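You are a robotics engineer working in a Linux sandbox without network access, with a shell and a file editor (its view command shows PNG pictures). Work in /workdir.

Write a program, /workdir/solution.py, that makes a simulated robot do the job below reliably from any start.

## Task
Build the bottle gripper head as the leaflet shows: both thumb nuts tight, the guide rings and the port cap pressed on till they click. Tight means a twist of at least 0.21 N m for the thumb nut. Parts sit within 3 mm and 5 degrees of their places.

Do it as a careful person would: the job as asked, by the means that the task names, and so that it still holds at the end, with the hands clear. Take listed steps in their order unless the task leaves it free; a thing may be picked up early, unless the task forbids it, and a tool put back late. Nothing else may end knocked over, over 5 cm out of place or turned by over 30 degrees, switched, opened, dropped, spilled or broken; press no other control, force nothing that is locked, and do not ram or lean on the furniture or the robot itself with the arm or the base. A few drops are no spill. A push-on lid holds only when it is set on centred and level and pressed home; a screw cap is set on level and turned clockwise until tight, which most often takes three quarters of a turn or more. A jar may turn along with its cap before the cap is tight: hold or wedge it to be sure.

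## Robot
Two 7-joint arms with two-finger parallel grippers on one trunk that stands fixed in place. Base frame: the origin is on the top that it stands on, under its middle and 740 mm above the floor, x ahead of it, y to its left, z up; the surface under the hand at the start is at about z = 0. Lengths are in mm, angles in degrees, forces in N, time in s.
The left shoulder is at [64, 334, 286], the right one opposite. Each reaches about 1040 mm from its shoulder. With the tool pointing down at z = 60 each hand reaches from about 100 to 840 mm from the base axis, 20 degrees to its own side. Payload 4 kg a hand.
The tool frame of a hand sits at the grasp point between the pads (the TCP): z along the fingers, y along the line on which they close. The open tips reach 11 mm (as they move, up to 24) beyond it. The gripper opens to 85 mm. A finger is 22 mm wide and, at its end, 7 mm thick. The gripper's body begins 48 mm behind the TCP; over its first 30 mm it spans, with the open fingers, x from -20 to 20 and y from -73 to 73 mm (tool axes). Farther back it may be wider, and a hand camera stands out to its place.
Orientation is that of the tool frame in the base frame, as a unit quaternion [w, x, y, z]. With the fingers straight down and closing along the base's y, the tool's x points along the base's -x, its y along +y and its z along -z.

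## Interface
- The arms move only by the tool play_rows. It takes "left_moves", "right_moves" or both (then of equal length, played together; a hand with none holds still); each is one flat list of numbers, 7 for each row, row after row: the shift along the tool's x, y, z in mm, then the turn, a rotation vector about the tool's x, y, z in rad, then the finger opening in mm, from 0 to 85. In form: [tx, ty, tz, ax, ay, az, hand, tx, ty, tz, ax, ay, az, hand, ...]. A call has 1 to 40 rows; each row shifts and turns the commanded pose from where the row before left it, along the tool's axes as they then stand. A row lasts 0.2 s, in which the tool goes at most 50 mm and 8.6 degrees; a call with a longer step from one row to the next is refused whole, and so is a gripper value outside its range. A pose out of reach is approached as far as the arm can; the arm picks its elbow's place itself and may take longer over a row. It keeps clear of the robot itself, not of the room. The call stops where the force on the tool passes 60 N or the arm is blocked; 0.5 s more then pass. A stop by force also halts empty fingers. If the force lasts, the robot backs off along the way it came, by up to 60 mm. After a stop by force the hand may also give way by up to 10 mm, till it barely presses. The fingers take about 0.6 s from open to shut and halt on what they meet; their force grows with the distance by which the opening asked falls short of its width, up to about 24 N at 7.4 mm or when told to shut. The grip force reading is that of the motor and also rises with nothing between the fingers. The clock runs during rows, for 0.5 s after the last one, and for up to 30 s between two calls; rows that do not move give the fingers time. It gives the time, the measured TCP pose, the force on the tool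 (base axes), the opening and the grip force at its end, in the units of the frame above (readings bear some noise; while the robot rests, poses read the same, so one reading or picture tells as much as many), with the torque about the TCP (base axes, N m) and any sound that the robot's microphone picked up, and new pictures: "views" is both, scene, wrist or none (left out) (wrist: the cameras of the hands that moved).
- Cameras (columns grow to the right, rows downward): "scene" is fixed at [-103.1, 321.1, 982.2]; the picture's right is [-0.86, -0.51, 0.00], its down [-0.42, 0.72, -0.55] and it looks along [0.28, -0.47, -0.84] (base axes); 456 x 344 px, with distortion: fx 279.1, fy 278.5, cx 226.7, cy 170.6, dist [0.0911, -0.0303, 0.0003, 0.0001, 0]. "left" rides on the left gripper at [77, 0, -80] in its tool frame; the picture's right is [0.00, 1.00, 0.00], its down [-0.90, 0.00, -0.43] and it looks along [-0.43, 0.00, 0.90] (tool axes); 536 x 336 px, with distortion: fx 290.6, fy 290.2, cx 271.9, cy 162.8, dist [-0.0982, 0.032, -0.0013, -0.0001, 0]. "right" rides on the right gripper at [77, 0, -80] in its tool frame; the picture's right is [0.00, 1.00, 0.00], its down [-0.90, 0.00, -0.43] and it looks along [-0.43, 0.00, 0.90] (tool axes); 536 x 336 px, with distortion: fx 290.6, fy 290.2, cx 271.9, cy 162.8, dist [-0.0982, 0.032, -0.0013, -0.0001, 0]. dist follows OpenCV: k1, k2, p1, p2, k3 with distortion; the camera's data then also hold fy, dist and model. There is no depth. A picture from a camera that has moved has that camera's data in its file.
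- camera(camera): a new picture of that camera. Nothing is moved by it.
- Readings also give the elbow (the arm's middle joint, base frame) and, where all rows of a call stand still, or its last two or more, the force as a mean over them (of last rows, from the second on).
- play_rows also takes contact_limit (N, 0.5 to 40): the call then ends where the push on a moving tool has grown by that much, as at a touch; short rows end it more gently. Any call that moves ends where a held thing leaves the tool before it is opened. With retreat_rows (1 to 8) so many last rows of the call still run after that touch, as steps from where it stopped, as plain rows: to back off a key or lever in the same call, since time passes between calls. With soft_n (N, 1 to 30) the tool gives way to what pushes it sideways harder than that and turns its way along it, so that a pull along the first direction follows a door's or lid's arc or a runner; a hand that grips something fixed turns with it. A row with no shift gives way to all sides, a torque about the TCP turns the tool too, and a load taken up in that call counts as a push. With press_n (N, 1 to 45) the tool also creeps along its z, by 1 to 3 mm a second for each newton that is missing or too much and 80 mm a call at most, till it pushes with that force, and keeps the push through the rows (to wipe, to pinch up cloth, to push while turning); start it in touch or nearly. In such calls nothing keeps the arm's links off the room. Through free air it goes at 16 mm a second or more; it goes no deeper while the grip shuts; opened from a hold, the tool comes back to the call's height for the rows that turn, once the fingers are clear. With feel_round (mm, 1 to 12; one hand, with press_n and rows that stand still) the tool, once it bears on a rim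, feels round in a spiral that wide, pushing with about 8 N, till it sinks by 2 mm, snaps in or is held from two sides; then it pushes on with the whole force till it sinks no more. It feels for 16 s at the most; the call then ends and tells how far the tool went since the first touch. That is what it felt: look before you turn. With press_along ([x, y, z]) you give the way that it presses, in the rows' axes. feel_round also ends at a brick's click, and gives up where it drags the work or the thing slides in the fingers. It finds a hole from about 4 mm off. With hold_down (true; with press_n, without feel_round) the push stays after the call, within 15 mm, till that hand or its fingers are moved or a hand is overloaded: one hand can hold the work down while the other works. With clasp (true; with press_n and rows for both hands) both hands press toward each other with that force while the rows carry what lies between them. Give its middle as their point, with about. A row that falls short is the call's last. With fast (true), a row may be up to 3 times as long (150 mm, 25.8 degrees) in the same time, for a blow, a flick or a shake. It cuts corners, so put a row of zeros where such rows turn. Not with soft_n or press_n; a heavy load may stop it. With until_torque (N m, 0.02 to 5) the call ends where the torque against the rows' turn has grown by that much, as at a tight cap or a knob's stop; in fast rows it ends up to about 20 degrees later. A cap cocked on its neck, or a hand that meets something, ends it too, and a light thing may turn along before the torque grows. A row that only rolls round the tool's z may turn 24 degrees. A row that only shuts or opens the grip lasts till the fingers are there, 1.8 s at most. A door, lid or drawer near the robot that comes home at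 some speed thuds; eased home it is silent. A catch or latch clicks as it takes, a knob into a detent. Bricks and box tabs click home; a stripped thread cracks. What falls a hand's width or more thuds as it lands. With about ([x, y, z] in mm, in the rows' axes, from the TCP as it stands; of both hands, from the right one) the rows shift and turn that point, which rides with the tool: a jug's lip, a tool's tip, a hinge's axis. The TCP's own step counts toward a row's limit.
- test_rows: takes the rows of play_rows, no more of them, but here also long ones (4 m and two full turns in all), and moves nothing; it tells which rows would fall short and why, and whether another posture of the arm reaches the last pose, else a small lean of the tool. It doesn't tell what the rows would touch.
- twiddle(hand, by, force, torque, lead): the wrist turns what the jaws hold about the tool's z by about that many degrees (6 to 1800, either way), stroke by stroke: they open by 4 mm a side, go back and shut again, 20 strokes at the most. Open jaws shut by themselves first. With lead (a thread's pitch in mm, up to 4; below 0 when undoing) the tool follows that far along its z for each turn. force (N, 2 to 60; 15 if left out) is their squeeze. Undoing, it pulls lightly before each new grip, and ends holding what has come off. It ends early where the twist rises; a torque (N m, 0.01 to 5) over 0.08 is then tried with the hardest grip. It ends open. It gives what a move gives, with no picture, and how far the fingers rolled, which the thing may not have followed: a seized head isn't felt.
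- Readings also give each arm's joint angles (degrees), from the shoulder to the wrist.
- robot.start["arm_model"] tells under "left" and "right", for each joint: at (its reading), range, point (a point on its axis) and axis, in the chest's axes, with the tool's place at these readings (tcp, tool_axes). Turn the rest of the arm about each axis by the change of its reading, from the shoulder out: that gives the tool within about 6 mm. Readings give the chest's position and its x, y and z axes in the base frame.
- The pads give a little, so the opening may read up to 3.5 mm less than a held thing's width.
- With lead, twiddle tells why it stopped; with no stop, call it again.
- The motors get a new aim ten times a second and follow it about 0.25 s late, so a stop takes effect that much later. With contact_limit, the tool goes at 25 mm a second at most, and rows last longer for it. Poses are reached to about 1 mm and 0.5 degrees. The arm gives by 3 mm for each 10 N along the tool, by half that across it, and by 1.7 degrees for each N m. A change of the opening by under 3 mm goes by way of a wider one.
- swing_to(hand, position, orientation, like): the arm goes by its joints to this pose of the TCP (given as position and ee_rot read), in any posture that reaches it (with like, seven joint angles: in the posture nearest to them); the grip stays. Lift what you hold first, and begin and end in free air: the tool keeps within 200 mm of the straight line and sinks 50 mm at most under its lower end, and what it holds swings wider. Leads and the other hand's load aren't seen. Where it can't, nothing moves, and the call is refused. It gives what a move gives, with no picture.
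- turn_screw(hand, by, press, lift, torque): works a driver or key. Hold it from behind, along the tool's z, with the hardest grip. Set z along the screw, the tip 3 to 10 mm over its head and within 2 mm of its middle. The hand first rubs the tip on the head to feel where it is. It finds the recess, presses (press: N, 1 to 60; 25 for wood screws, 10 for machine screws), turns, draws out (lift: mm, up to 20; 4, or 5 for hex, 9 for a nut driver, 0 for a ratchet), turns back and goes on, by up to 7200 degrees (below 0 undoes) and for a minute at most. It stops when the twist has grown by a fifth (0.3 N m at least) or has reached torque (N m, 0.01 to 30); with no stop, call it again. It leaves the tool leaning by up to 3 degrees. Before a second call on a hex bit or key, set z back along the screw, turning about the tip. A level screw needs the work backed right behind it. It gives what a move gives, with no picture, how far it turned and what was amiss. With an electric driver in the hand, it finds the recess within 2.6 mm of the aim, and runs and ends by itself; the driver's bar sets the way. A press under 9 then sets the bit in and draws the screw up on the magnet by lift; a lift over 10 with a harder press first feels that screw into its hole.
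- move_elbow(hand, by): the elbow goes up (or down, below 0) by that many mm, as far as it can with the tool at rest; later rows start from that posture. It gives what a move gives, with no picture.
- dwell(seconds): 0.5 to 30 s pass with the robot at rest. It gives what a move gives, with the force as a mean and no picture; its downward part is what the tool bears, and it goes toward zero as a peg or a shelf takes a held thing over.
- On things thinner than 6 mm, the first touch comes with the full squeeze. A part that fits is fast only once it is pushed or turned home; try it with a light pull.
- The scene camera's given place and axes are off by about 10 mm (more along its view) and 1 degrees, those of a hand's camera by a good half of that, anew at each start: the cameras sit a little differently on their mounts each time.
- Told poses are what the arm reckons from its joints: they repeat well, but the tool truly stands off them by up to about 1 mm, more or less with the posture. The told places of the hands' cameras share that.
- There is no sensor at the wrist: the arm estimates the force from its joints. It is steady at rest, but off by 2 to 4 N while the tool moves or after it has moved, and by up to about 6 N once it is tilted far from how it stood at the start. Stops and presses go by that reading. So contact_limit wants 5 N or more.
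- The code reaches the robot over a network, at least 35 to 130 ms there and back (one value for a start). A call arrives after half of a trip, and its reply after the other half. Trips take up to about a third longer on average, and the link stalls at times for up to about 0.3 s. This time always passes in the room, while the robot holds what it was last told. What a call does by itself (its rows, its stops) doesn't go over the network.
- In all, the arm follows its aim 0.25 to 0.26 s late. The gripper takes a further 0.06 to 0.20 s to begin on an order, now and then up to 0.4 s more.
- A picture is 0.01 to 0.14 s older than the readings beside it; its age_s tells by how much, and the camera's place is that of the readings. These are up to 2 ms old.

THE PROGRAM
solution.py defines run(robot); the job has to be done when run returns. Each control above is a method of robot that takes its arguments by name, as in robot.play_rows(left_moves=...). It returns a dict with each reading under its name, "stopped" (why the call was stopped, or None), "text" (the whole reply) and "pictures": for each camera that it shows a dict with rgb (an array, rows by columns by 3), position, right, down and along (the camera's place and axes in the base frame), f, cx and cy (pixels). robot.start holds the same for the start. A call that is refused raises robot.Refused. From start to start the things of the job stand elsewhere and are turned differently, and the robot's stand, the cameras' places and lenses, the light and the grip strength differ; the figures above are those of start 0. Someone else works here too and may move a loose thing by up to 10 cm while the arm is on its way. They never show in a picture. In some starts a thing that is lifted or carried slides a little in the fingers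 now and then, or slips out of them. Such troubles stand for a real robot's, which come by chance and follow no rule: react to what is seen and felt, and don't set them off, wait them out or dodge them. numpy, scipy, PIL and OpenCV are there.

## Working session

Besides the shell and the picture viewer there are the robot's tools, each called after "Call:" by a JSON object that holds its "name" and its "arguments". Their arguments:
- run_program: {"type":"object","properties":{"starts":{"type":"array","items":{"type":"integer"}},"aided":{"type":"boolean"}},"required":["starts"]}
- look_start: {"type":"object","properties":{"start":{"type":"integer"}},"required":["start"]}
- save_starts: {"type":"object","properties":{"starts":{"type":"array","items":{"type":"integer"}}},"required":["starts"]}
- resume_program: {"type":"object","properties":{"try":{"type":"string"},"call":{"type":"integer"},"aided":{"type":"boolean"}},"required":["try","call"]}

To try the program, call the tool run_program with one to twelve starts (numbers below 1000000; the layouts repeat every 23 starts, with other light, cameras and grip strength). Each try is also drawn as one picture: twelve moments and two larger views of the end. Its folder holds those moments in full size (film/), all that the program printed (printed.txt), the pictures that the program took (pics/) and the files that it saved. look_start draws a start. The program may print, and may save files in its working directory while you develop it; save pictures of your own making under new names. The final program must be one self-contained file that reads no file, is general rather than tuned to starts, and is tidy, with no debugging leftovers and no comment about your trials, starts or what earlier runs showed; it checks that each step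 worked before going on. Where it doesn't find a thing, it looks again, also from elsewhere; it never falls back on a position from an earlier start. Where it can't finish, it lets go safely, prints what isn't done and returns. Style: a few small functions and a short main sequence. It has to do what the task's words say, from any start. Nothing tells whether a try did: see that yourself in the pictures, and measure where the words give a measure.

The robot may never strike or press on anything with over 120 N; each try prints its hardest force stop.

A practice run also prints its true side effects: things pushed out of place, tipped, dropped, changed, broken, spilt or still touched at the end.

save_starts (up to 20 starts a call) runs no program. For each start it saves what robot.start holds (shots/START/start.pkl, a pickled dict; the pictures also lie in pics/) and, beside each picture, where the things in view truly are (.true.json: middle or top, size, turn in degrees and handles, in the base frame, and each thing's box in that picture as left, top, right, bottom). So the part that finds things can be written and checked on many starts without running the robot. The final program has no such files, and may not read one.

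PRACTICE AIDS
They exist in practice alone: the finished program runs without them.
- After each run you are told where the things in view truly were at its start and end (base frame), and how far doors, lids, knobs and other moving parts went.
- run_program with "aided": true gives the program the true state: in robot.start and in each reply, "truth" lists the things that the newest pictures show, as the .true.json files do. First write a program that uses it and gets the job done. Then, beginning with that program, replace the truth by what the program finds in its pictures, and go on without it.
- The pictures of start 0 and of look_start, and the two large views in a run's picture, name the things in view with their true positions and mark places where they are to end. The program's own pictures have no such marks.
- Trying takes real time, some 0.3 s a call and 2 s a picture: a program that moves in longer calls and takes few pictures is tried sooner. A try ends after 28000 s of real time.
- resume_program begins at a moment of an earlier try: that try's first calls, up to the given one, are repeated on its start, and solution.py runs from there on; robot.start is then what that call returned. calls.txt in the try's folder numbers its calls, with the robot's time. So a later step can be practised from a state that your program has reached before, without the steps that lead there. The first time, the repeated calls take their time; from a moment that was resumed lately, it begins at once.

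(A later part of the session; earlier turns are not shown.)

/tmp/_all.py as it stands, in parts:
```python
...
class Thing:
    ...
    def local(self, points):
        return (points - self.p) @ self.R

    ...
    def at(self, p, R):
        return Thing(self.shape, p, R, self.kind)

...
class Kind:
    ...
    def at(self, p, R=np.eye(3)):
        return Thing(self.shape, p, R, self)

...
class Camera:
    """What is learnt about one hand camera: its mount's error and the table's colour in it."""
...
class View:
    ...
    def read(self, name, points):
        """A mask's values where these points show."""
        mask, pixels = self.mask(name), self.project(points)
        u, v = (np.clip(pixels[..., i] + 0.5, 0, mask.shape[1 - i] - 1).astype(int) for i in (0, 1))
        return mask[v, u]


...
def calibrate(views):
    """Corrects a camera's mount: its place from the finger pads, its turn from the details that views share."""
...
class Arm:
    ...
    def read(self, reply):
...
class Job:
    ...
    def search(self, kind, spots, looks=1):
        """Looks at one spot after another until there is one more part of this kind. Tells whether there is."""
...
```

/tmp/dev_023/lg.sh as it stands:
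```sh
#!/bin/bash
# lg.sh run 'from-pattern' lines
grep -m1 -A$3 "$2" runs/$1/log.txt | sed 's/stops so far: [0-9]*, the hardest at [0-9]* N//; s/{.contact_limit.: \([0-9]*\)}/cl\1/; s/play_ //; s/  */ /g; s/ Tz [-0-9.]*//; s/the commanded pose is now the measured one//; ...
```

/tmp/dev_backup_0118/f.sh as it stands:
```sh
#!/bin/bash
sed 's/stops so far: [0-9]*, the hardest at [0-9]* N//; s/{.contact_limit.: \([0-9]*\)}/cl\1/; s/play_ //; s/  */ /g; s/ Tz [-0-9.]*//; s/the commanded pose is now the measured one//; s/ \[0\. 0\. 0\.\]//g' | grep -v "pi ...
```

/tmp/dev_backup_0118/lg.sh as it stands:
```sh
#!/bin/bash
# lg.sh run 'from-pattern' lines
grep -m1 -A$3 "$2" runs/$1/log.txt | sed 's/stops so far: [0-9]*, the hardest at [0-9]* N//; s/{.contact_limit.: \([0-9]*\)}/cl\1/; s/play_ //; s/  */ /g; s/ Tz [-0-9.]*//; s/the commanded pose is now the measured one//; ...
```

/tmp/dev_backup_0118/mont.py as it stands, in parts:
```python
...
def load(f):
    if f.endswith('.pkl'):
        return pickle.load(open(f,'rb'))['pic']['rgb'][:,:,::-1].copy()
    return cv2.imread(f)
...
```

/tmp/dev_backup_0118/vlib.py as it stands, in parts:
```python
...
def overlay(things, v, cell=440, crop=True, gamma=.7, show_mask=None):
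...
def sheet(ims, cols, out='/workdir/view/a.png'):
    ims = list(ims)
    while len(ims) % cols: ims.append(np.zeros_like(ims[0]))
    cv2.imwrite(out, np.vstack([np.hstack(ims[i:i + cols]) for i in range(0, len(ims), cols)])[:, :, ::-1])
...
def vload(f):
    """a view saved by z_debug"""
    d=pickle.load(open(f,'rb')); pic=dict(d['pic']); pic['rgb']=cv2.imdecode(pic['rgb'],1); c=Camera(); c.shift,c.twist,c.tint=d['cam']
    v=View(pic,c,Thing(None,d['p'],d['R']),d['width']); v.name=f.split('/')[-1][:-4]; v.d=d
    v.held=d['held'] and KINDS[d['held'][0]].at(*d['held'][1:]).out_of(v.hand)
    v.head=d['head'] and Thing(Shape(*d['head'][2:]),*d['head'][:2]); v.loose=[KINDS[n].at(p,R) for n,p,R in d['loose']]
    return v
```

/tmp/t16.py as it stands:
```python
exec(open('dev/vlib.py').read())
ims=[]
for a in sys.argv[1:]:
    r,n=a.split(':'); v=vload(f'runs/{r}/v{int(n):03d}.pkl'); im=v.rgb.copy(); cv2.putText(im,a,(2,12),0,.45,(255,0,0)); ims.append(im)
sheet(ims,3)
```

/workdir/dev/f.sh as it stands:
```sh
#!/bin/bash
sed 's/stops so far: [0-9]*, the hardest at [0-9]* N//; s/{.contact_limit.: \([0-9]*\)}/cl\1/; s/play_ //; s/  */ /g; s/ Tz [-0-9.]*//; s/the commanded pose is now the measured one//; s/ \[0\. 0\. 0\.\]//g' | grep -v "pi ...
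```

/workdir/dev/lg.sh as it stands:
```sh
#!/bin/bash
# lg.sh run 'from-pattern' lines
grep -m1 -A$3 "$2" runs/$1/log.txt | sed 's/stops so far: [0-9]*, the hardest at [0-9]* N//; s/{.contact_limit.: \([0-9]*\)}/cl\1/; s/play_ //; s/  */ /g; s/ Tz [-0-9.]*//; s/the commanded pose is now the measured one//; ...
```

```bash
cd /workdir; python3 - <<'E'
import re,glob
for d in sorted(glob.glob('runs/03[345]_start*')):
    L=open(d+'/log.txt').read().split('\n')
    out={}
    for s in 'lr':
        j=[abs(int(m.group(1))) for l in L for m in [re.search(r'#\d+ %s .* j3 (-?\d+)'%s,l)] if m]
        out[s]=(max(j), sum(x>50 for x in j), len(j))
    print(d[5:], out, 'short', sum('fell short' in l and 'in mount' not in l for l in L), 'refused', sum('REFUSED' in l for l in L), 'end', sum('at its end' in l for l in L))
E
grep -E "#[0-9]+ r " runs/035_start71/log.txt | awk '{for(i=1;i<=NF;i++) if($i=="j3") printf "%s:%s ", $2, $(i+1)}'
```

```text
033_start46 {'l': (48, 0, 82), 'r': (51, 1, 39)} short 0 refused 0 end 0
033_start47 {'l': (60, 8, 213), 'r': (72, 63, 171)} short 0 refused 0 end 0
033_start48 {'l': (48, 0, 117), 'r': (129, 111, 324)} short 0 refused 0 end 0
033_start49 {'l': (77, 84, 172), 'r': (80, 129, 282)} short 0 refused 0 end 0
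033_start50 {'l': (68, 3, 120), 'r': (49, 0, 11)} short 0 refused 0 end 0
033_start51 {'l': (146, 83, 369), 'r': (57, 16, 62)} short 0 refused 0 end 0
033_start52 {'l': (78, 9, 99), 'r': (59, 7, 112)} short 0 refused 0 end 0
033_start53 {'l': (68, 45, 286), 'r': (68, 2, 119)} short 0 refused 0 end 0
033_start54 {'l': (97, 10, 100), 'r': (93, 93, 328)} short 0 refused 0 end 2
033_start55 {'l': (50, 0, 112), 'r': (77, 105, 320)} short 0 refused 0 end 0
033_start56 {'l': (74, 2, 94), 'r': (69, 4, 51)} short 0 refused 0 end 0
033_start57 {'l': (70, 26, 261), 'r': (89, 75, 151)} short 0 refused 0 end 0
034_start58 {'l': (78, 69, 249), 'r': (84, 19, 182)} short 0 refused 0 end 0
034_start59 {'l': (69, 2, 196), 'r': (90, 86, 218)} short 0 refused 0 end 0
034_start60 {'l': (48, 0, 145), 'r': (75, 10, 297)} short 0 refused 0 end 0
034_start61 {'l': (67, 11, 323), 'r': (58, 1, 116)} short 0 refused 0 end 0
034_start62 {'l': (66, 31, 176), 'r': (60, 8, 270)} short 0 refused 0 end 0
034_start63 {'l': (87, 13, 348), 'r': (66, 7, 104)} short 0 refused 0 end 0
034_start64 {'l': (72, 12, 71), 'r': (81, 2, 43)} short 0 refused 0 end 0
034_start65 {'l': (71, 12, 199), 'r': (101, 68, 275)} short 0 refused 0 end 0
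034_start66 {'l': (84, 7, 139), 'r': (50, 0, 51)} short 0 refused 0 end 0
034_start67 {'l': (63, 3, 114), 'r': (61, 38, 308)} short 0 refused 0 end 0
034_start68 {'l': (66, 35, 350), 'r': (95, 66, 137)} short 0 refused 0 end 0
034_start69 {'l': (49, 0, 228), 'r': (106, 155, 217)} short 0 refused 0 end 0
035_start66 {'l': (65, 12, 255), 'r': (72, 47, 155)} short 0 refused 0 end 0
035_start70 {'l': (64, 12, 242), 'r': (67, 50, 151)} short 0 refused 0 end 0
035_start71 {'l': (47, 0, 101), 'r': (130, 141, 357)} short 0 refused 10 end 21
035_start72 {'l': (94, 68, 142), 'r': (80, 86, 252)} short 0 refused 0 end 0
035_start73 {'l': (54, 3, 135), 'r': (86, 142, 296)} short 0 refused 0 end 0
035_start74 {'l': (105, 67, 354), 'r': (56, 10, 75)} short 0 refused 0 end 0
035_start75 {'l': (63, 5, 91), 'r': (152, 51, 144)} short 0 refused 0 end 0
035_start76 {'l': (70, 41, 259), 'r': (69, 3, 131)} short 0 refused 0 end 0
035_start77 {'l': (96, 14, 114), 'r': (96, 175, 322)} short 0 refused 0 end 0
035_start78 {'l': (69, 2, 111), 'r': (76, 99, 323)} short 0 refused 0 end 0
035_start79 {'l': (50, 0, 218), 'r': (74, 25, 178)} short 0 refused 0 end 0
035_start80 {'l': (138, 71, 270), 'r': (109, 24, 149)} short 1 refused 1 end 2
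#2:18 #3:12 #21:12 #23:1 #25:-16 #27:-44 #29:-32 #31:-32 #33:-48 #35:-40 #37:14 #71:14 #72:-38 #74:-37 #75:-36 #76:-36 #77:-38 #78:-12 #80:-11 #81:-10 #82:-10 #83:-11 #84:-11 #85:-12 #87:-27 #88:-27 #90:-26 #91:-24 #92:-24 #93:-26 #94:-23 #96:-23 #97:-26 #98:-26 #99:-25 #100:-25 #101:-26 #103:-26 #104:-40 #106:-38 #107:-35 #108:-35 #109:-41 #110:-42 #112:-42 #113:-40 #114:-40 #115:-38 #116:-38 #117:-42 #119:-42 #120:-55 #122:-50 #123:-44 #124:-44 #125:-54 #126:-20 #128:-20 #129:-19 #130:-19 #131:-18 #132:-18 #133:-19 #135:23 #136:24 #159:24 #160:-4 #161:-5 #162:-5 #163:-12 #164:-12 #166:-11 #167:-10 #168:-10 #169:-11 #170:-43 #172:-41 #173:-40 #174:-40 #175:-39 #176:-39 #177:-45 #179:-52 #180:-52 #182:-42 #183:-42 #184:10 #185:9 #186:-43 #187:-43 #188:-43 #189:12 #190:12 #191:-44 #192:-43 #193:-43 #194:12 #195:11 #196:-43 #197:-44 #198:-44 #199:11 #200:11 #201:-44 #202:-44 #203:-43 #204:10 #205:10 #206:-44 #207:-44 #208:-44 #209:12 #210:12 #211:-44 #212:-44 #213:-44 #214:12 #215:12 #216:-44 #217:-44 #218:-44 #219:10 #220:10 #221:-44 #222:-44 #223:-44 #224:10 #225:10 #226:-44 #227:-44 #228:-44 #229:11 #230:10 #231:-44 #232:-44 #233:-44 #234:4 #235:4 #236:5 #237:7 #238:10 #239:10 #240:-44 #241:-44 #242:-44 #243:2 #244:4 #245:6 #246:8 #247:10 #248:11 #249:12 #250:12 #251:58 #253:52 #254:46 #255:46 #256:58 #257:57 #259:55 #260:52 #261:52 #262:51 #263:51 #264:56 #266:35 #267:35 #269:37 #270:37 #271:85 #272:85 #273:34 #274:34 #275:34 #276:84 #277:84 #278:33 #279:34 #280:34 #281:85 #282:85 #283:34 #284:34 #285:34 #286:84 #287:84 #288:35 #289:34 #290:34 #291:83 #292:84 #293:33 #294:33 #295:34 #296:84 #297:84 #298:33 #299:33 #300:33 #301:83 #302:83 #303:34 #304:34 #305:34 #306:83 #307:83 #308:34 #309:34 #310:34 #311:84 #312:84 #313:33 #314:33 #315:33 #316:83 #317:83 #318:34 #319:34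 #320:34 #321:75 #322:76 #323:78 #324:81 #325:83 #326:83 #327:34 #328:34 #329:34 #330:75 #331:77 #332:79 #333:81 #334:84 #335:83 #336:33 #337:33 #338:33 #339:75 #340:76 #341:79 #342:81 #343:83 #344:83 #345:104 #346:62 #347:62 #349:60 #350:58 #351:58 #352:62 #353:48 #355:49 #356:51 #357:51 #358:51 #359:51 #360:48 #362:48 #363:48 #365:47 #366:44 #367:44 #368:49 #369:43 #371:44 #372:44 #373:44 #374:47 #375:47 #376:46 #378:82 #379:82 #412:59 #413:59 #415:55 #416:52 #417:52 #418:60 #419:44 #420:44 #422:46 #423:46 #424:51 #425:50 #426:50 #427:48 #429:117 #431:122 #432:127 #433:127 #434:116 #435:87 #437:94 #438:102 #439:102 #440:105 #441:105 #442:85 #444:81 #464:81 #465:121 #467:125 #468:130 #469:130 #470:121 #471:114 #472:124 #473:124 #474:114 #475:115 #476:126 #477:127 #478:127 #479:114 #481:73 #482:73 #484:50 #486:50 #487:85 #489:89 #490:94 #491:94 #492:86 #493:93 #494:93 #495:82 #496:93 #497:93 #498:92 #499:88 #500:89 #501:88 #502:94 #503:94 #504:94 #505:94 #506:89 #507:89 #508:89 #509:90 #510:90 #511:91 #512:91 #513:91 #514:90 #515:87 #516:85 #517:95 #518:95 #519:95 #520:95 #521:95 #522:94 #523:89 #524:89 #525:86 #526:74 
```

```bash
cd /workdir; python3 - <<'E'
import pickle,glob
d=pickle.load(open(glob.glob('shots/*/start.pkl')[0],'rb'))
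print(d.keys())
import pprint; pprint.pprint(d['arm_model'],width=200,compact=True)
E
```

```text
dict_keys(['stopped', 'text', 't', 'left_position', 'left_ee_rot', 'left_ft_force', 'left_ft_torque', 'left_grip_width', 'left_finger_force', 'left_joint angles', 'left_elbow', 'right_position', 'right_ee_rot', 'right_ft_force', 'right_ft_torque', 'right_grip_width', 'right_finger_force', 'right_joint angles', 'right_elbow', 'chest position', 'chest axes', 'pictures', 'arm_model'])
{'left': {'at': [-2.2, 17.04, -35.21, 89.19, 10.0, 76.93, 145.94],
          'axis': [[0.0, 0.0, -1.0], [-0.0384, 0.9993, 0.0], [0.2928, 0.0112, 0.9561], [0.5195, 0.8376, -0.1689], [0.8068, -0.546, -0.2258], [0.5605, 0.8282, 0.0003], [0.0004, 0.0, -1.0]],
          'point': [[60.0, 330.0, -128.3], [59.8, 335.4, 0.0], [121.1, 344.1, 201.2], [179.4, 341.1, 403.4], [344.3, 222.0, 357.4], [429.6, 164.0, 333.5], [429.6, 163.9, 166.0]],
          'range': [[-175.0, 175.0], [-126.0, 126.0], [-175.0, 175.0], [2.0, 145.0], [-175.0, 175.0], [-117.0, 117.0], [-175.0, 175.0]],
          'slides': [False, False, False, False, False, False, False],
          'tcp': [429.7, 163.9, 24.0],
          'tool_axes': [[-1.0, 0.0005, -0.0004], [0.0005, 1.0, 0.0], [0.0004, 0.0, -1.0]]},
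 'right': {'at': [-18.71, 30.93, -55.15, 83.2, 25.46, 79.02, 142.59],
           'axis': [[0.0, 0.0, 1.0], [0.3207, 0.9472, 0.0], [-0.4869, 0.1648, -0.8578], [-0.4835, 0.767, 0.4218], [-0.7799, -0.5963, 0.1901], [-0.6074, 0.7944, -0.0002], [-0.0004, 0.0, 1.0]],
           'point': [[60.0, -330.0, -128.3], [58.3, -335.1, 0.0], [158.7, -375.8, 180.5], [258.0, -405.6, 363.6], [417.5, -276.4, 326.7], [500.0, -213.1, 306.6], [500.0, -213.0, 139.1]],
           'range': [[-175.0, 175.0], [-126.0, 126.0], [-175.0, 175.0], [2.0, 145.0], [-175.0, 175.0], [-117.0, 117.0], [-175.0, 175.0]],
           'slides': [False, False, False, False, False, False, False],
           'tcp': [500.0, -213.0, -2.9],
           'tool_axes': [[-1.0, 0.0001, -0.0004], [0.0001, 1.0, 0.0], [0.0004, 0.0, -1.0]]}}
```

```bash
cd /workdir; ls runs/035_start71 | head -20; sed -n '460,470p;490,496p' runs/035_start71/calls.txt | cut -c1-400; grep -n "fell short\|REFUSED\|at its end" runs/035_start80/log.txt runs/033_start54/log.txt | cut -c1-330; dev/lg.sh 035_start71 "#515" 30 240
```

```text
calls.txt
film
film.png
log.txt
pics
printed.txt
solution.py
v001.pkl
v002.pkl
v003.pkl
v004.pkl
v005.pkl
v006.pkl
v007.pkl
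v008.pkl
v009.pkl
v010.pkl
v011.pkl
v012.pkl
v013.pkl
460 1004.9 s play_rows
461 1004.9 s camera
462 1043.5 s play_rows
463 1044.8 s play_rows
464 1047.1 s play_rows
465 1050.6 s play_rows
466 1050.6 s camera
467 1052.7 s play_rows
468 1054.6 s play_rows
469 1056.2 s play_rows
470 1057.3 s play_rows
490 1123.0 s play_rows
491 1124.6 s play_rows
492 1125.7 s play_rows
493 1128.4 s play_rows
494 1129.2 s play_rows
495 1130.5 s play_rows
496 1131.9 s play_rows
runs/035_start80/log.txt:543:1146.7    #392 r play_ 28  [ 269.1 -596.1  382. ] [137.4   4.8  -0.1] w 85.3 F [ 0.8  2.6 -1. ] Tz -0.09 j3 -90 f0  right hand out of reach, approached as far as the arm can: row 22 (row 22: joint 1 at its end (1 is at the shoulder); short by 13.0 mm and 3.0 degrees)
runs/035_start80/log.txt:544:1147.5    #393 r play_ 6  [ 262.  -600.6  383.9] [135.5   3.8   0.1] w 85.3 F [0.9 1.5 0. ] Tz -0.03 j3 -88 f0  right hand out of reach, approached as far as the arm can: row 1 (row 1: joint 1 at its end (1 is at the shoulder); short by 30.0 mm and 6.0 degrees)
runs/035_start80/log.txt:547:1154.4 TROUBLE in pick the right arm fell short of its way
runs/035_start80/log.txt:657:1396.1 REFUSED swing_to Refused('it found no way there; nothing moved')
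runs/033_start54/log.txt:206: 289.6    #141 l play_ 40  [366.1  27.7 318.7] [139.5  -0.1  -0. ] w 85.1 F [-1.   1.8  1.2] Tz -0.02 j3 97 f0  left hand out of reach, approached as far as the arm can: row 36 (row 36: joint 1 at its end (1 is at the shoulder); short by 18.0 mm and 2.0 degrees)
runs/033_start54/log.txt:207: 290.4    #142 l play_ 5  [363.6  25.8 318.7] [138.9  -0.1   0.2] w 85.1 F [-0.1  1.6  1.3] Tz 0.0 j3 94 f0  left hand out of reach, approached as far as the arm can: row 1 (row 1: joint 1 at its end (1 is at the shoulder); short by 34.0 mm and 5.0 degrees)
1147.5 #515 r 6 [308.6 -37.5 299.2] [-123.1 2.9 -0.7] w 21.7 F [ 1.5 -1.5 2.4] j3 87 f34 right hand out of reach, approached as far as the arm can: row 1 (row 1: joint 1 at its end (1 is at the shoulder); short by 14.0 mm and 2.0 degrees)
1148.5 #516 r 2 [308.5 -37.7 341. ] [-123.1 2.9 -0.7] w 21.7 F [ 0.9 -0.9 0.2] j3 85 f34 
1148.5 REFUSED swing_to Refused('it found no way there; nothing moved')
1148.5 TROUBLE in set_down a move was refused (it found no way there; nothing moved)
1148.5 SET_DOWN (right, (<port cap [280. -40. 0.]>, <port cap [320. 80. 0.]>, <port cap [200. 40. 0.]>, <port cap [160. -80. 0.]>, <port cap [440. 80. 0.]>))
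1149.8 #517 r 8 [311.9 -35.4 337.7] [-122.6 2.9 -0.7] w 21.7 F [ 1.2 -3.1 1.2] j3 95 f34 right hand out of reach, approached as far as the arm can: row 1 (row 1: joint 1 at its end (1 is at the shoulder); short by 33.0 mm and 2.0 degrees)
1150.6 #518 r 8 [314. -34.4 335.5] [-122.6 2.9 -0.7] w 21.7 F [ 1.1 -3.1 2.3] j3 95 f34 right hand out of reach, approached as far as the arm can: row 1 (row 1: joint 1 at its end (1 is at the shoulder); short by 33.0 mm and 2.0 degrees)
1151.3 #519 r 1 [314. -34.4 340.1] [-122.6 2.9 -0.7] w 21.7 F [ 2.3 -2.4 1.7] j3 95 f34 
1151.3 REFUSED swing_to Refused('it found no way there; nothing moved')
1151.3 TROUBLE in set_down a move was refused (it found no way there; nothing moved)
1151.3 TROUBLE in mount the step was tried in vain
1151.3 SET_DOWN (right, (<port cap [280. -40. 0.]>, <port cap [320. 80. 0.]>, <port cap [200. 40. 0.]>, <port cap [160. -80. 0.]>, <port cap [440. 80. 0.]>))
1152.3 #520 r 7 [309.4 -31.8 332.6] [-122.6 2.2 -1. ] w 21.7 F [ 2. -1.1 2.7] j3 95 f33 right hand out of reach, approached as far as the arm can: row 1 (row 1: joint 1 at its end (1 is at the shoulder); short by 31.0 mm and 1.0 degrees)
1153.0 #521 r 7 [308.2 -31.1 329.6] [-122.6 2.2 -1. ] w 21.7 F [ 1.6 -0.2 2.5] j3 95 f33 right hand out of reach, approached as far as the arm can: row 1 (row 1: joint 1 at its end (1 is at the shoulder); short by 34.0 mm and 1.0 degrees)
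1153.8 #522 r 1 [308.1 -31.2 340.2] [-122.6 2.2 -1. ] w 21.7 F [ 0.8 -0.9 0.2] j3 94 f34 
1153.8 REFUSED swing_to Refused('it found no way there; nothing moved')
1153.8 TROUBLE in set_down a move was refused (it found no way there; nothing moved)
1157.0 #523 r 9 cl6 [309. -31.7 274.4] [-123.1 2. -1.2] w 21.7 F [-0.2 -0.1 1.7] j3 89 f34 right hand out of reach, approached as far as the arm can: row 2 (row 2: joint 1 at its end (1 is at the shoulder); short by 10.0 mm and 0.0 degrees)
1158.5 #524 r 3 [308.9 -31.6 274.4] [-123.1 2. -1.2] w 31.5 F [0. 0. 1.7] j3 89 f0 heard: thud
1159.7 #525 r 3 [308.6 -32. 345.1] [-123.1 1.8 -1.2] w 31.5 F [ 0.4 -2.4 0.1] j3 86 f0 
1165.4 #526 r 22 [ 61.7 -690.8 398.5] [90.3 0.2 -0.2] w 31.5 F [ 0.7 -0.9 1. ] j3 74 f0 
```

```bash
cd /workdir; grep -E "fit in|MOUNT|TROUBLE|picture|SEARCH|FIND|SURVEY" runs/035_start80/log.txt | grep -v "survey$" | dev/f.sh 170 | head -90
```

```text
 0.0 SURVEY ()
 63.6 MOUNT (buffer ring, [ 0 0 45])
 101.5 fit in confirm <buffer ring [120.5 184.3 0. ]> moved [-0.3 0.7 0. ] share 0.74
 111.7 fit in check_grip <buffer ring [214.1 -51.3 120.3] [-0. 0.1 0.1]> moved [1. 0.3 0.8] [-0.4 0.2 -0. ] share 0.97
 111.7 fit in measure_head <thing [215. -51.3 0. ] [-90. 0. 0.]> moved [ 0.3 -0.3 0. ] [ 0. 0. -0.1] share 0.78
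 119.4 MOUNT (buffer ring, [-82.5 0. 45. ])
 125.4 fit in confirm <buffer ring [286.5 324.6 0. ]> moved [-0.4 1.1 0. ] share 0.85
 136.4 fit in check_grip <buffer ring [215.5 31.3 122.5] [10.1 0.2 -0.2]> moved [1. 0.9 1.1] [-0.4 -0. -0. ] share 0.88
 136.4 fit in measure_head <thing [214.6 -51.6 0. ] [-90. 0. 0.]> moved [-0.2 0.4 0. ] [ 0. 0. -0.] share 0.67
 144.8 MOUNT (buffer ring, [82.5 0. 45. ])
 149.1 fit in confirm <buffer ring [19.4 81.3 0. ]> moved [-0.5 -0.1 0. ] share 0.74
 159.1 fit in check_grip <buffer ring [ 213.2 -135.8 120.5] [ 9.4 0.1 -0.1]> moved [0.3 0.7 1.5] [-0.5 -0.1 -0. ] share 0.95
 159.1 fit in measure_head <thing [215. -51.4 0. ] [-90.1 0. 0. ]> moved [ 0.5 -0.4 0. ] [ 0. 0. -0.] share 0.72
 166.4 MOUNT (gripper bell, [ 0 0 53])
 177.6 fit in confirm <gripper bell [299.6 407.4 0. ]> moved [0.4 1. 0. ] share 0.15
 177.6 TROUBLE in confirm a gripper bell is no longer where it was seen
 177.6 TROUBLE in pick a gripper bell is no longer where it was seen
 188.1 SEARCH (gripper bell, ([299.6 407.4 0. ], [299.6 407.4 0. ]))
 216.3 fit in confirm <gripper bell [304.9 421.8 0. ]> moved [ 0.5 -0.1 0. ] share 0.05
 216.3 TROUBLE in confirm a gripper bell is no longer where it was seen
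 216.3 TROUBLE in pick a gripper bell is no longer where it was seen
 227.6 SEARCH (gripper bell, ([304.9 421.8 0. ], [304.9 421.8 0. ]))
 254.9 fit in confirm <gripper bell [309.2 411.5 0. ]> moved [-0.3 -2.3 0. ] share 0.31
 266.0 fit in check_grip <gripper bell [216.2 -52.1 120.7] [-69.8 -0.1 0.2]> moved [-0.8 -0.7 1.5] [ 3.2 -1.5 0. ] share 0.16
 266.0 fit in measure_head <thing [214.6 -51.9 0. ] [-90.1 0. 0. ]> moved [-0.8 1.2 0. ] [ 0. 0. -0.1] share 0.31
 288.9 TROUBLE in insert a gripper bell did not go on
 327.2 fit in confirm <gripper bell [ 360. -160. 0.]> moved [-1. 0. 0.] share 0.25
 327.2 TROUBLE in confirm a gripper bell is no longer where it was seen
 327.2 TROUBLE in pick a gripper bell is no longer where it was seen
 336.1 SEARCH (gripper bell, ([ 360. -160. 0.], [ 360. -160. 0.]))
 369.4 fit in confirm <gripper bell [ 346.3 -157.8 0. ]> moved [ 1.6 -2.6 0. ] share 0.36
 378.9 fit in check_grip <gripper bell [215.5 -52.2 121.5] [-10. -0.3 0.1]> moved [-3.8 0.2 -0. ] [ 0.7 -2.4 0. ] share 0.28
 378.9 fit in measure_head <thing [215.8 -51. 0. ] [-90.1 0. 0. ]> moved [ 0.9 -0.5 0. ] [ 0. 0. -0.1] share 0.20
 391.4 MOUNT (gripper bell, [-82.5 0. 53. ])
 398.6 fit in confirm <gripper bell [120.4 479.5 0. ]> moved [ 0.6 -1.2 0. ] share 0.14
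 398.6 TROUBLE in confirm a gripper bell is no longer where it was seen
 398.6 TROUBLE in pick a gripper bell is no longer where it was seen
 410.3 SEARCH (gripper bell, ([120.4 479.5 0. ], [120.4 479.5 0. ]))
 449.7 fit in confirm <gripper bell [156.3 290.4 0. ]> moved [2. 1.4 0. ] share 0.41
 460.3 fit in check_grip <gripper bell [216. 31.6 120.5] [69.8 0.2 0.1]> moved [-3.3 0.7 -0.5] [-0.9 -0.3 0. ] share 0.61
 460.3 fit in measure_head <thing [215.8 -51. 0. ] [-90.1 0. 0. ]> moved [-0.3 -1.1 0. ] [ 0. 0. -0.] share 0.73
 467.5 MOUNT (gripper bell, [82.5 0. 53. ])
 467.5 FIND (gripper bell)
 467.5 SEARCH (gripper bell, ([120.4 479.5 0. ], [ 360. -160. 0.], [-202.2 -50.1 0. ]))
 488.1 TROUBLE in plan a rubber liner cannot be gripped where it is
 488.1 TROUBLE in plan a rubber liner cannot be gripped where it is
 509.8 SEARCH (rubber liner, ([ 388.3 -422.6 0. ], [ 388.3 -422.6 0. ]))
 534.0 FIND (gripper bell)
 534.0 SEARCH (gripper bell, ([ 388.3 -422.6 0. ], [120.4 479.5 0. ], [-198.8 -51.1 0. ]))
 580.2 SEARCH (gripper bell, ([150 0 0], [400 0 0], [ 150 -250 0], [ 400 -250 0], [150 250 0], [-100 0 0], [400 250 0], [-100 -250 0]))
 711.4 TROUBLE in route the left arm has no free way
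1081.3 TROUBLE in route the right arm has no free way
1081.3 TROUBLE in pick the right arm has no free way
1118.8 TROUBLE in confirm a gripper bell is not the way up that it seemed
1118.8 TROUBLE in pick a gripper bell is not the way up that it seemed
1154.4 TROUBLE in pick the right arm fell short of its way
1175.9 fit in confirm <gripper bell [120.9 480. 0. ]> moved [ 1.6 -1.7 0. ] share 0.16
1175.9 TROUBLE in confirm a gripper bell is no longer where it was seen
1175.9 TROUBLE in pick a gripper bell is no longer where it was seen
1186.9 SEARCH (gripper bell, ([120.9 480. 0. ], [120.9 480. 0. ]))
1207.9 fit in confirm <gripper bell [132.7 480.5 0. ]> moved [-1.2 0.7 0. ] share 0.14
1207.9 TROUBLE in confirm a gripper bell is no longer where it was seen
1207.9 TROUBLE in pick a gripper bell is no longer where it was seen
1222.8 SEARCH (gripper bell, ([132.7 480.5 0. ], [132.7 480.5 0. ]))
1242.5 FIND (gripper bell)
1242.5 SEARCH (gripper bell, ([132.7 480.5 0. ], [120.9 480. 0. ]))
1255.7 SEARCH (gripper bell, ([150 0 0], [400 0 0], [ 150 -250 0], [ 400 -250 0], [150 250 0], [-100 0 0], [400 250 0], [-100 -250 0]))
1441.3 fit in confirm <gripper bell [143.7 409.5 27.5] [108. 86. 178.9]> moved [ 0. 0.8 -0. ] [-3.7 -0. -0. ] share 0.11
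1441.3 TROUBLE in confirm a gripper bell is no longer where it was seen
1441.3 TROUBLE in pick a gripper bell is no longer where it was seen
1459.1 SEARCH (gripper bell, ([143.7 409.5 27.5], [143.7 409.5 27.5]))
1495.4 fit in confirm <gripper bell [127.3 477.9 0. ]> moved [-0.7 0.6 0. ] share 0.17
1495.4 TROUBLE in confirm a gripper bell is no longer where it was seen
1495.4 TROUBLE in pick a gripper bell is no longer where it was seen
1505.6 SEARCH (gripper bell, ([127.3 477.9 0. ], [127.3 477.9 0. ]))
1525.6 FIND (gripper bell)
1525.6 SEARCH (gripper bell, ([127.3 477.9 0. ], [143.7 409.5 27.5]))
1544.4 SEARCH (gripper bell, ([150 0 0], [400 0 0], [ 150 -250 0], [ 400 -250 0], [150 250 0], [-100 0 0], [400 250 0], [-100 -250 0]))
1600.7 fit in confirm <gripper bell [ 350.1 -262.9 27.3] [156. 86. 166.9]> moved [-0. -0.8 -0.5] [ 2.2 0. -0. ] share 0.10
1600.7 TROUBLE in confirm a gripper bell is no longer where it was seen
1600.7 TROUBLE in pick a gripper bell is no longer where it was seen
1613.3 SEARCH (gripper bell, ([ 350.1 -262.9 27.3], [ 350.1 -262.9 27.3]))
1632.0 FIND (gripper bell)
1632.0 SEARCH (gripper bell, ([ 350.1 -262.9 27.3], [127.3 477.9 0. ]))
1644.1 SEARCH (gripper bell, ([150 0 0], [400 0 0], [ 150 -250 0], [ 400 -250 0], [150 250 0], [-100 0 0], [400 250 0], [-100 -250 0]))
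2052.5 fit in confirm <gripper bell [120.7 480.1 0. ]> moved [ 3.1 -1. 0. ] share 0.11
2052.5 TROUBLE in confirm a gripper bell is no longer where it was seen
2052.5 TROUBLE in pick a gripper bell is no longer where it was seen
```

```bash
cd /workdir; python3 /tmp/t16.py 035_start80:3 035_start80:11 035_start80:17 035_start80:26 035_start80:34 035_start80:40; python3 - <<'E'
exec(open('dev/vlib.py').read())
for n in (17,18,19,20,21,22,23,24,25,26,27,28,29,30,31,32,33,34):
    v=vload(f'runs/035_start80/v{n:03d}.pkl'); c=v.camera
    print(n,v.d['side'],c.shift,Rotation.from_matrix(c.twist).as_rotvec(degrees=True),c.tint)
E
```

```text
17 right [ 0.54 -1.52  2.16] [ 0.74  0.17 -0.04] [199.94 174.43 142.8 ]
18 right [ 0.54 -1.52  2.16] [ 0.74  0.17 -0.04] [199.94 174.43 142.8 ]
19 right [ 0.54 -1.52  2.16] [ 0.74  0.17 -0.04] [199.94 174.43 142.8 ]
20 right [ 0.54 -1.52  2.16] [ 0.74  0.17 -0.04] [199.94 174.43 142.8 ]
21 right [ 0.54 -1.52  2.16] [ 0.74  0.17 -0.04] [199.94 174.43 142.8 ]
22 right [ 0.54 -1.52  2.16] [ 0.74  0.17 -0.04] [199.94 174.43 142.8 ]
23 right [ 0.54 -1.52  2.16] [ 0.74  0.17 -0.04] [199.94 174.43 142.8 ]
24 right [ 0.54 -1.52  2.16] [ 0.74  0.17 -0.04] [199.94 174.43 142.8 ]
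25 right [ 0.54 -1.52  2.16] [ 0.74  0.17 -0.04] [199.94 174.43 142.8 ]
26 left [12.33 -8.5   2.2 ] [-1.31 -1.15  0.14] [182.56 165.69 137.98]
27 left [12.33 -8.5   2.2 ] [-1.31 -1.15  0.14] [182.56 165.69 137.98]
28 left [12.33 -8.5   2.2 ] [-1.31 -1.15  0.14] [182.56 165.69 137.98]
29 left [12.33 -8.5   2.2 ] [-1.31 -1.15  0.14] [182.56 165.69 137.98]
30 left [12.33 -8.5   2.2 ] [-1.31 -1.15  0.14] [182.56 165.69 137.98]
31 left [12.33 -8.5   2.2 ] [-1.31 -1.15  0.14] [182.56 165.69 137.98]
32 left [12.33 -8.5   2.2 ] [-1.31 -1.15  0.14] [182.56 165.69 137.98]
33 left [12.33 -8.5   2.2 ] [-1.31 -1.15  0.14] [182.56 165.69 137.98]
34 left [12.33 -8.5   2.2 ] [-1.31 -1.15  0.14] [182.56 165.69 137.98]
```

View /workdir/view/a.png

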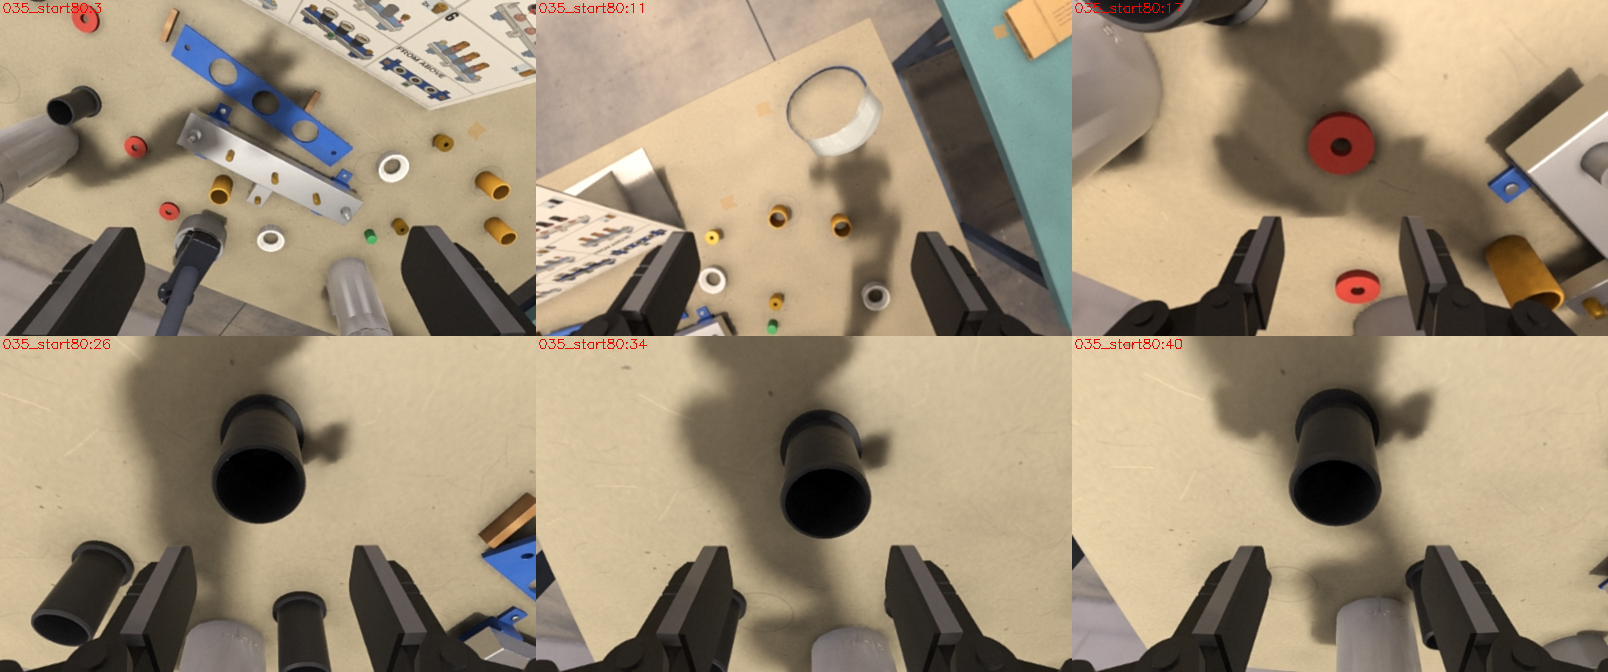

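```bash
cd /workdir; cat > /tmp/t20.py <<'E'
exec(open('dev/vlib.py').read())
for d in sorted(glob.glob('runs/03[0-5]_start*')):
    out={}
    for f in sorted(glob.glob(d+'/v*.pkl'))[16:]:
        x=pickle.load(open(f,'rb'))
        out.setdefault(x['side'],x['cam'])
        if len(out)==2: break
    print(d[5:], *[f"{s[0]} {c[0]} {Rotation.from_matrix(c[1]).as_rotvec(degrees=True)}" for s,c in sorted(out.items())])
E
python3 /tmp/t20.py
```

```text
030_start11 r [-4.59 -1.33  6.13] [0.23 0.28 0.62]
030_start12 l [-0.43 -2.51  6.5 ] [-0.63  0.28 -0.29] r [ 1.1  -6.01 -3.16] [-0.37  0.04  0.12]
030_start15 l [-2.82  2.25  2.21] [ 0.14 -0.05 -0.2 ] r [-0.62  7.69 -3.72] [0.61 0.47 0.57]
030_start16 l [ 0.86  2.07 -4.67] [ 0.09 -0.34  0.36] r [ 6.61  3.88 -0.17] [ 0.16 -0.15  0.61]
030_start2 l [-0.33 -0.21 -1.96] [ 0.5   0.21 -0.61] r [ 3.25 -0.83  7.17] [-0.2   0.21  0.67]
030_start6 r [4.11 1.06 6.  ] [0.48 0.16 0.13]
030_start8 l [-2.05 -0.9  -3.01] [0.03 0.14 0.21] r [ 2.82  0.22 11.75] [-0.2   0.01 -0.06]
030_start9 l [10.58 -8.96  4.62] [-0.19  0.4  -0.08]
031_start12 l [-0.17 -1.61  6.39] [-0.43  0.26 -0.35] r [ 0.94 -5.84 -3.07] [-0.33  0.08  0.1 ]
031_start15 l [-2.95  2.57  2.44] [ 0.2   0.02 -0.14] r [-0.23  8.21 -3.68] [0.78 0.43 0.6 ]
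031_start19 l [-3.16 -4.36 -6.03] [-0.26  0.19 -0.37] r [-3.1   1.54  7.08] [0.29 0.01 0.36]
031_start20 l [-2.32  0.91 -0.89] [ 0.28  0.38 -0.05] r [  5.89   4.78 -11.18] [ 0.2  -0.24  0.88]
031_start21 l [-1.2  -1.52  2.76] [-0.01 -0.23  0.39] r [ 5.55 -1.05 -6.01] [-0.72 -0.05  0.41]
031_start22 l [-1.31 -0.13 -2.32] [0.18 0.12 0.33] r [  1.15   0.57 -14.41] [-0.39 -0.13 -0.49]
031_start23 l [ 0.86  2.86 -6.85] [-0.47 -0.06 -0.42] r [ 3.75  6.82 10.66] [ 0.19 -0.51  0.29]
031_start25 l [-1.61 -3.3   9.58] [0.1  0.01 0.22] r [ 0.15  0.66 -0.74] [0.13 0.78 0.39]
031_start30 l [-3.11  1.86  0.07] [0.09 0.25 0.28] r [0.78 2.11 0.33] [-0.2  -0.46 -0.74]
031_start5 l [-1.85  0.04 14.46] [ 0.37 -0.16  0.51] r [-0.45 -0.44  0.47] [-0.16  0.2  -0.29]
031_start8 l [-2.11 -0.98 -3.09] [0.02 0.14 0.2 ] r [ 3.02 -0.08 11.69] [-0.24 -0.03 -0.1 ]
031_start9 l [10.79 -9.22  4.76] [-0.25  0.35 -0.16] r [-2.35 -1.03 -5.33] [-0.01  0.16  0.22]
032_start1 l [-0.87 -6.43 -0.18] [ 0.09  0.2  -0.2 ] r [-2.75 -3.78  5.49] [-0.83 -0.22 -0.53]
032_start10 l [ 0.98 -1.18 -2.64] [ 0.43 -0.05 -0.39] r [-3.37 -3.42  9.51] [0.49 0.55 0.01]
032_start14 l [ -4.08   3.73 -15.42] [-0.33  0.23 -0.29] r [ 0.82  2.48 15.  ] [ 0.2  -0.03  0.27]
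032_start19 l [-3.13 -4.36 -6.01] [-0.26  0.19 -0.37] r [-3.28  1.83  7.18] [0.3  0.04 0.34]
032_start3 l [ 1.73  0.13 -4.21] [-0.1   0.26  0.01] r [ 5.01 -0.83 -7.14] [0.44 0.31 0.29]
032_start4 l [ 8.25  0.16 -1.46] [-0.15 -0.03 -0.  ] r [-2.43 -5.31 -3.01] [0.31 0.36 0.12]
033_start46 l [ 1.87  3.39 -4.51] [ 0.03 -0.25  0.06] r [1.34 1.08 1.1 ] [-0.5   0.53 -0.3 ]
033_start47 l [ 0.28  0.1  -7.63] [-0.19 -0.91  0.29] r [ -0.45   1.46 -13.89] [-0.22  0.04  0.12]
033_start48 l [1.81 2.42 2.87] [ 0.4   0.2  -0.25] r [-4.06 -3.08 -2.03] [0.2  0.24 0.39]
033_start49 l [-2.48 -1.73  8.49] [-0.15 -0.09  0.25] r [ 9.58 -6.   -8.49] [-0.43  0.86  0.24]
033_start50 l [ 3.37 -2.7  -9.15] [-0.48  0.03 -0.01]
033_start51 l [-0.95 -6.22 -9.69] [-0.22 -0.33 -0.15] r [ 0.31 -6.24 -7.1 ] [-0.1   0.13 -0.17]
033_start52 l [ 3.15 -1.82  1.5 ] [0.47 0.09 0.34] r [ 6.99  5.96 14.64] [-0.17  0.21 -0.29]
033_start53 l [-3.37  6.26 -0.74] [ 0.39 -0.08  0.13] r [  4.37   2.92 -11.8 ] [ 0.12  0.24 -0.09]
033_start54 l [1.85 0.3  4.91] [ 0.11 -0.03 -0.04] r [-0.28  0.11  3.83] [-0.63 -0.05  0.02]
033_start55 l [-5.96  2.01 -0.78] [-0.03  0.23  0.6 ] r [0.8  2.09 7.1 ] [ 0.26 -0.26 -0.14]
033_start56 l [-3.88  0.64  4.84] [-0.12  0.34  0.37] r [9.48 2.51 4.35] [-0.04 -0.43 -0.06]
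033_start57 l [-1.7  -2.47  9.88] [ 0.56  0.58 -0.02] r [-0.94 -0.14 -2.96] [-0.06 -0.1   0.36]
034_start58 l [ 2.59 -6.92 -8.21] [-0.56  0.07  0.23] r [  1.91  -2.39 -16.64] [ 0.86  0.58 -0.68]
034_start59 l [ 7.33 -0.63 11.28] [-0.05  0.29 -0.2 ] r [-0.02  3.21  1.98] [-0.17 -0.05  0.36]
034_start60 l [-3.97  6.06  6.95] [ 0.06  0.76 -0.89] r [ 4.72 -6.16  2.28] [ 0.18 -0.   -0.05]
034_start61 l [4.75 3.75 7.46] [-0.26  0.31 -0.76] r [-9.38  3.19  4.28] [0.01 0.63 0.23]
034_start62 l [2.04 6.54 5.34] [ 0.18 -0.01 -0.39] r [1.92 3.79 2.79] [0.17 0.15 0.17]
034_start63 l [ 0.53 -0.66 -0.45] [ 0.48  0.85 -0.34] r [ 5.7  -3.6  16.94] [ 0.17 -0.56 -0.2 ]
034_start64 l [-1.67  2.58 12.01] [-0.21 -0.05 -0.31] r [2.87 5.02 4.14] [ 0.    0.33 -0.41]
034_start65 l [0.55 0.57 5.37] [-0.62  0.29  0.35] r [-1.85  1.93 -4.36] [ 0.29  0.4  -0.71]
034_start66 l [-2.81 -0.99 15.48] [ 0.01  0.28 -0.49] r [-0.79 -2.95  0.8 ] [-0.54 -0.2   0.43]
034_start67 l [  4.48  -3.12 -11.6 ] [-0.52 -0.56  0.26] r [ 1.15  4.72 -3.7 ] [-0.09  0.15  0.27]
034_start68 l [-0.11 -3.32  2.37] [ 0.57  0.6  -0.2 ] r [  3.24   1.15 -12.05] [-0.42  0.16  0.19]
034_start69 l [0.07 3.79 5.57] [-0.99  0.15  0.6 ] r [-3.83  5.07  5.93] [0.07 0.24 0.35]
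035_start66 l [-2.67 -0.99 15.64] [-0.07  0.25 -0.39] r [-1.31 -3.61  0.81] [-0.57 -0.15  0.52]
035_start70 l [  0.25   3.67 -10.66] [-0.03  0.26 -0.07] r [ 3.25  7.4  -2.22] [0.56 0.47 0.56]
035_start71 l [-3.66  5.53  0.9 ] [-0.39  0.37 -0.3 ] r [-0.32  2.17  0.47] [ 0.39 -0.07  0.53]
035_start72 l [-2.97  0.8  -4.54] [ 0.19  0.11 -0.08] r [ 2.51 -0.52 10.24] [ 0.31 -0.06 -0.27]
035_start73 l [-3.08  1.18  5.32] [ 0.34  0.01 -0.08] r [8.05 4.93 0.09] [ 0.49 -0.22  0.56]
035_start74 l [ 8.5  -4.85  7.38] [-0.5  -0.19 -0.47] r [-5.08 -2.13  0.72] [-0.11 -0.51 -0.47]
035_start75 l [-5.69 -2.23 -2.53] [-0.17 -0.12  0.4 ] r [ 0.41  0.59 14.29] [-0.35  0.19  0.05]
035_start76 l [-1.39  2.57 -3.35] [ 0.03  0.25 -0.28] r [ 2.16 11.05  2.67] [-0.1   0.18 -0.06]
035_start77 l [ 1.92  1.83 10.53] [ 0.45 -0.23 -0.03] r [8.61 3.12 1.62] [ 0.31  0.45 -0.01]
035_start78 l [ 2.85 -2.12 -3.34] [-0.64 -0.43  0.28] r [-0.58  2.23  4.21] [ 0.02 -0.57 -0.33]
035_start79 l [ 0.63 -1.42 -2.2 ] [-0.14  0.41  0.07] r [  1.02  -2.97 -13.36] [-0.75  0.3  -0.54]
035_start80 l [12.33 -8.5   2.2 ] [-1.31 -1.15  0.14] r [ 0.54 -1.52  2.16] [ 0.74  0.17 -0.04]
```

```bash
cd /workdir; cat > /tmp/t21.py <<'E'
exec(open('dev/vlib.py').read())
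run,side=sys.argv[1],sys.argv[2]
views=[vload(f'runs/{run}/v{n:03d}.pkl') for n in (range(1,9) if side=='l' else range(9,17))]
_fit=fit; log=[]
def fit(*a):
    r=_fit(*a); log.append((r[1],a[0].local(r[0].p)+0, r[0], a[1][0])); return r
for rep in range(3):
    c=Camera()
    for v in views: v.camera=c; v.masks={}
    log.clear()
    calibrate(views); print(c.shift,Rotation.from_matrix(c.twist).as_rotvec(degrees=True))
    h=log[0][3].hand
    for a,b in ((0,9),(9,34),(34,39)):
        print('   ',[(round(s,2),tuple(h.local(t.p).round(1))) for s,_,t,_ in sorted(log[a:b],key=lambda x:-x[0])[:4]])
mean=log[-1][3]; mean.rgb=mean.smooth.astype(np.uint8); pads=log[-1][2].at(mean.hand.p,mean.hand.R)
sheet([overlay([pads],mean,1400,False,.5)],1)
E
python3 /tmp/t21.py 035_start80 l 2>&1 | sed 's/np.float64//g'
```

```text
[12.33 -8.5   2.2 ] [-1.31 -1.15  0.14]
    [(np.float32(0.26), ((-6.1), (-10.7), (-0.2))), (np.float32(0.24), ((10.3), (2.9), (0.2))), (np.float32(0.24), ((10.3), (-2.3), (-0.1))), (np.float32(0.24), ((10.3), (2.9), (0.2)))]
    [(np.float32(0.34), ((0.6), (0.3), (-3.3))), (np.float32(0.33), ((0.3), (-0.1), (2.2))), (np.float32(0.29), ((0.5), (0.1), (8.4))), (np.float32(0.28), ((2.5), (1.9), (-16.3)))]
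    [(np.float32(0.35), ((0.2), (0.1), (-0.1))), (np.float32(0.27), ((1.9), (1.6), (-3.9))), (np.float32(0.26), ((1.9), (1.6), (-1.9))), (np.float32(0.26), ((-0.6), (-0.5), (3.9)))]
[11.13 -8.8   6.63] [-1.42 -1.46 -0.06]
    [(np.float32(0.26), ((-6.1), (-10.7), (-0.2))), (np.float32(0.25), ((-3.4), (-9.2), (0.4))), (np.float32(0.24), ((10.3), (-2.3), (-0.1))), (np.float32(0.24), ((10.3), (-2.3), (-0.1)))]
    [(np.float32(0.35), ((0.8), (0.4), (-3.6))), (np.float32(0.33), ((0.2), (-0.1), (2.1))), (np.float32(0.3), ((2.5), (1.9), (-7.7))), (np.float32(0.26), ((0.5), (0.1), (8.3)))]
    [(np.float32(0.29), ((1.7), (1.5), (-3.8))), (np.float32(0.28), ((1.8), (1.5), (0.6))), (np.float32(0.23), ((-0.4), (-0.3), (4.1))), (np.float32(0.2), ((1.6), (1.4), (-1.6)))]
[12.05 -6.05 -3.31] [-0.97 -0.64  0.35]
    [(np.float32(0.25), ((-6.2), (-10.7), (-0.2))), (np.float32(0.24), ((10.3), (-2.3), (-0.1))), (np.float32(0.24), ((10.3), (2.9), (0.2))), (np.float32(0.22), ((12.3), (1.1), (0.0)))]
    [(np.float32(0.33), ((0.3), (-0.0), (2.1))), (np.float32(0.29), ((3.2), (1.7), (-3.4))), (np.float32(0.29), ((0.6), (0.2), (8.4))), (np.float32(0.27), ((2.5), (1.9), (-16.3)))]
    [(np.float32(0.36), ((0.0), (0.0), (-0.1))), (np.float32(0.24), ((-0.5), (-0.4), (1.8))), (np.float32(0.24), ((0.3), (0.2), (-1.8))), (np.float32(0.23), ((3.8), (3.2), (-3.6)))]
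```

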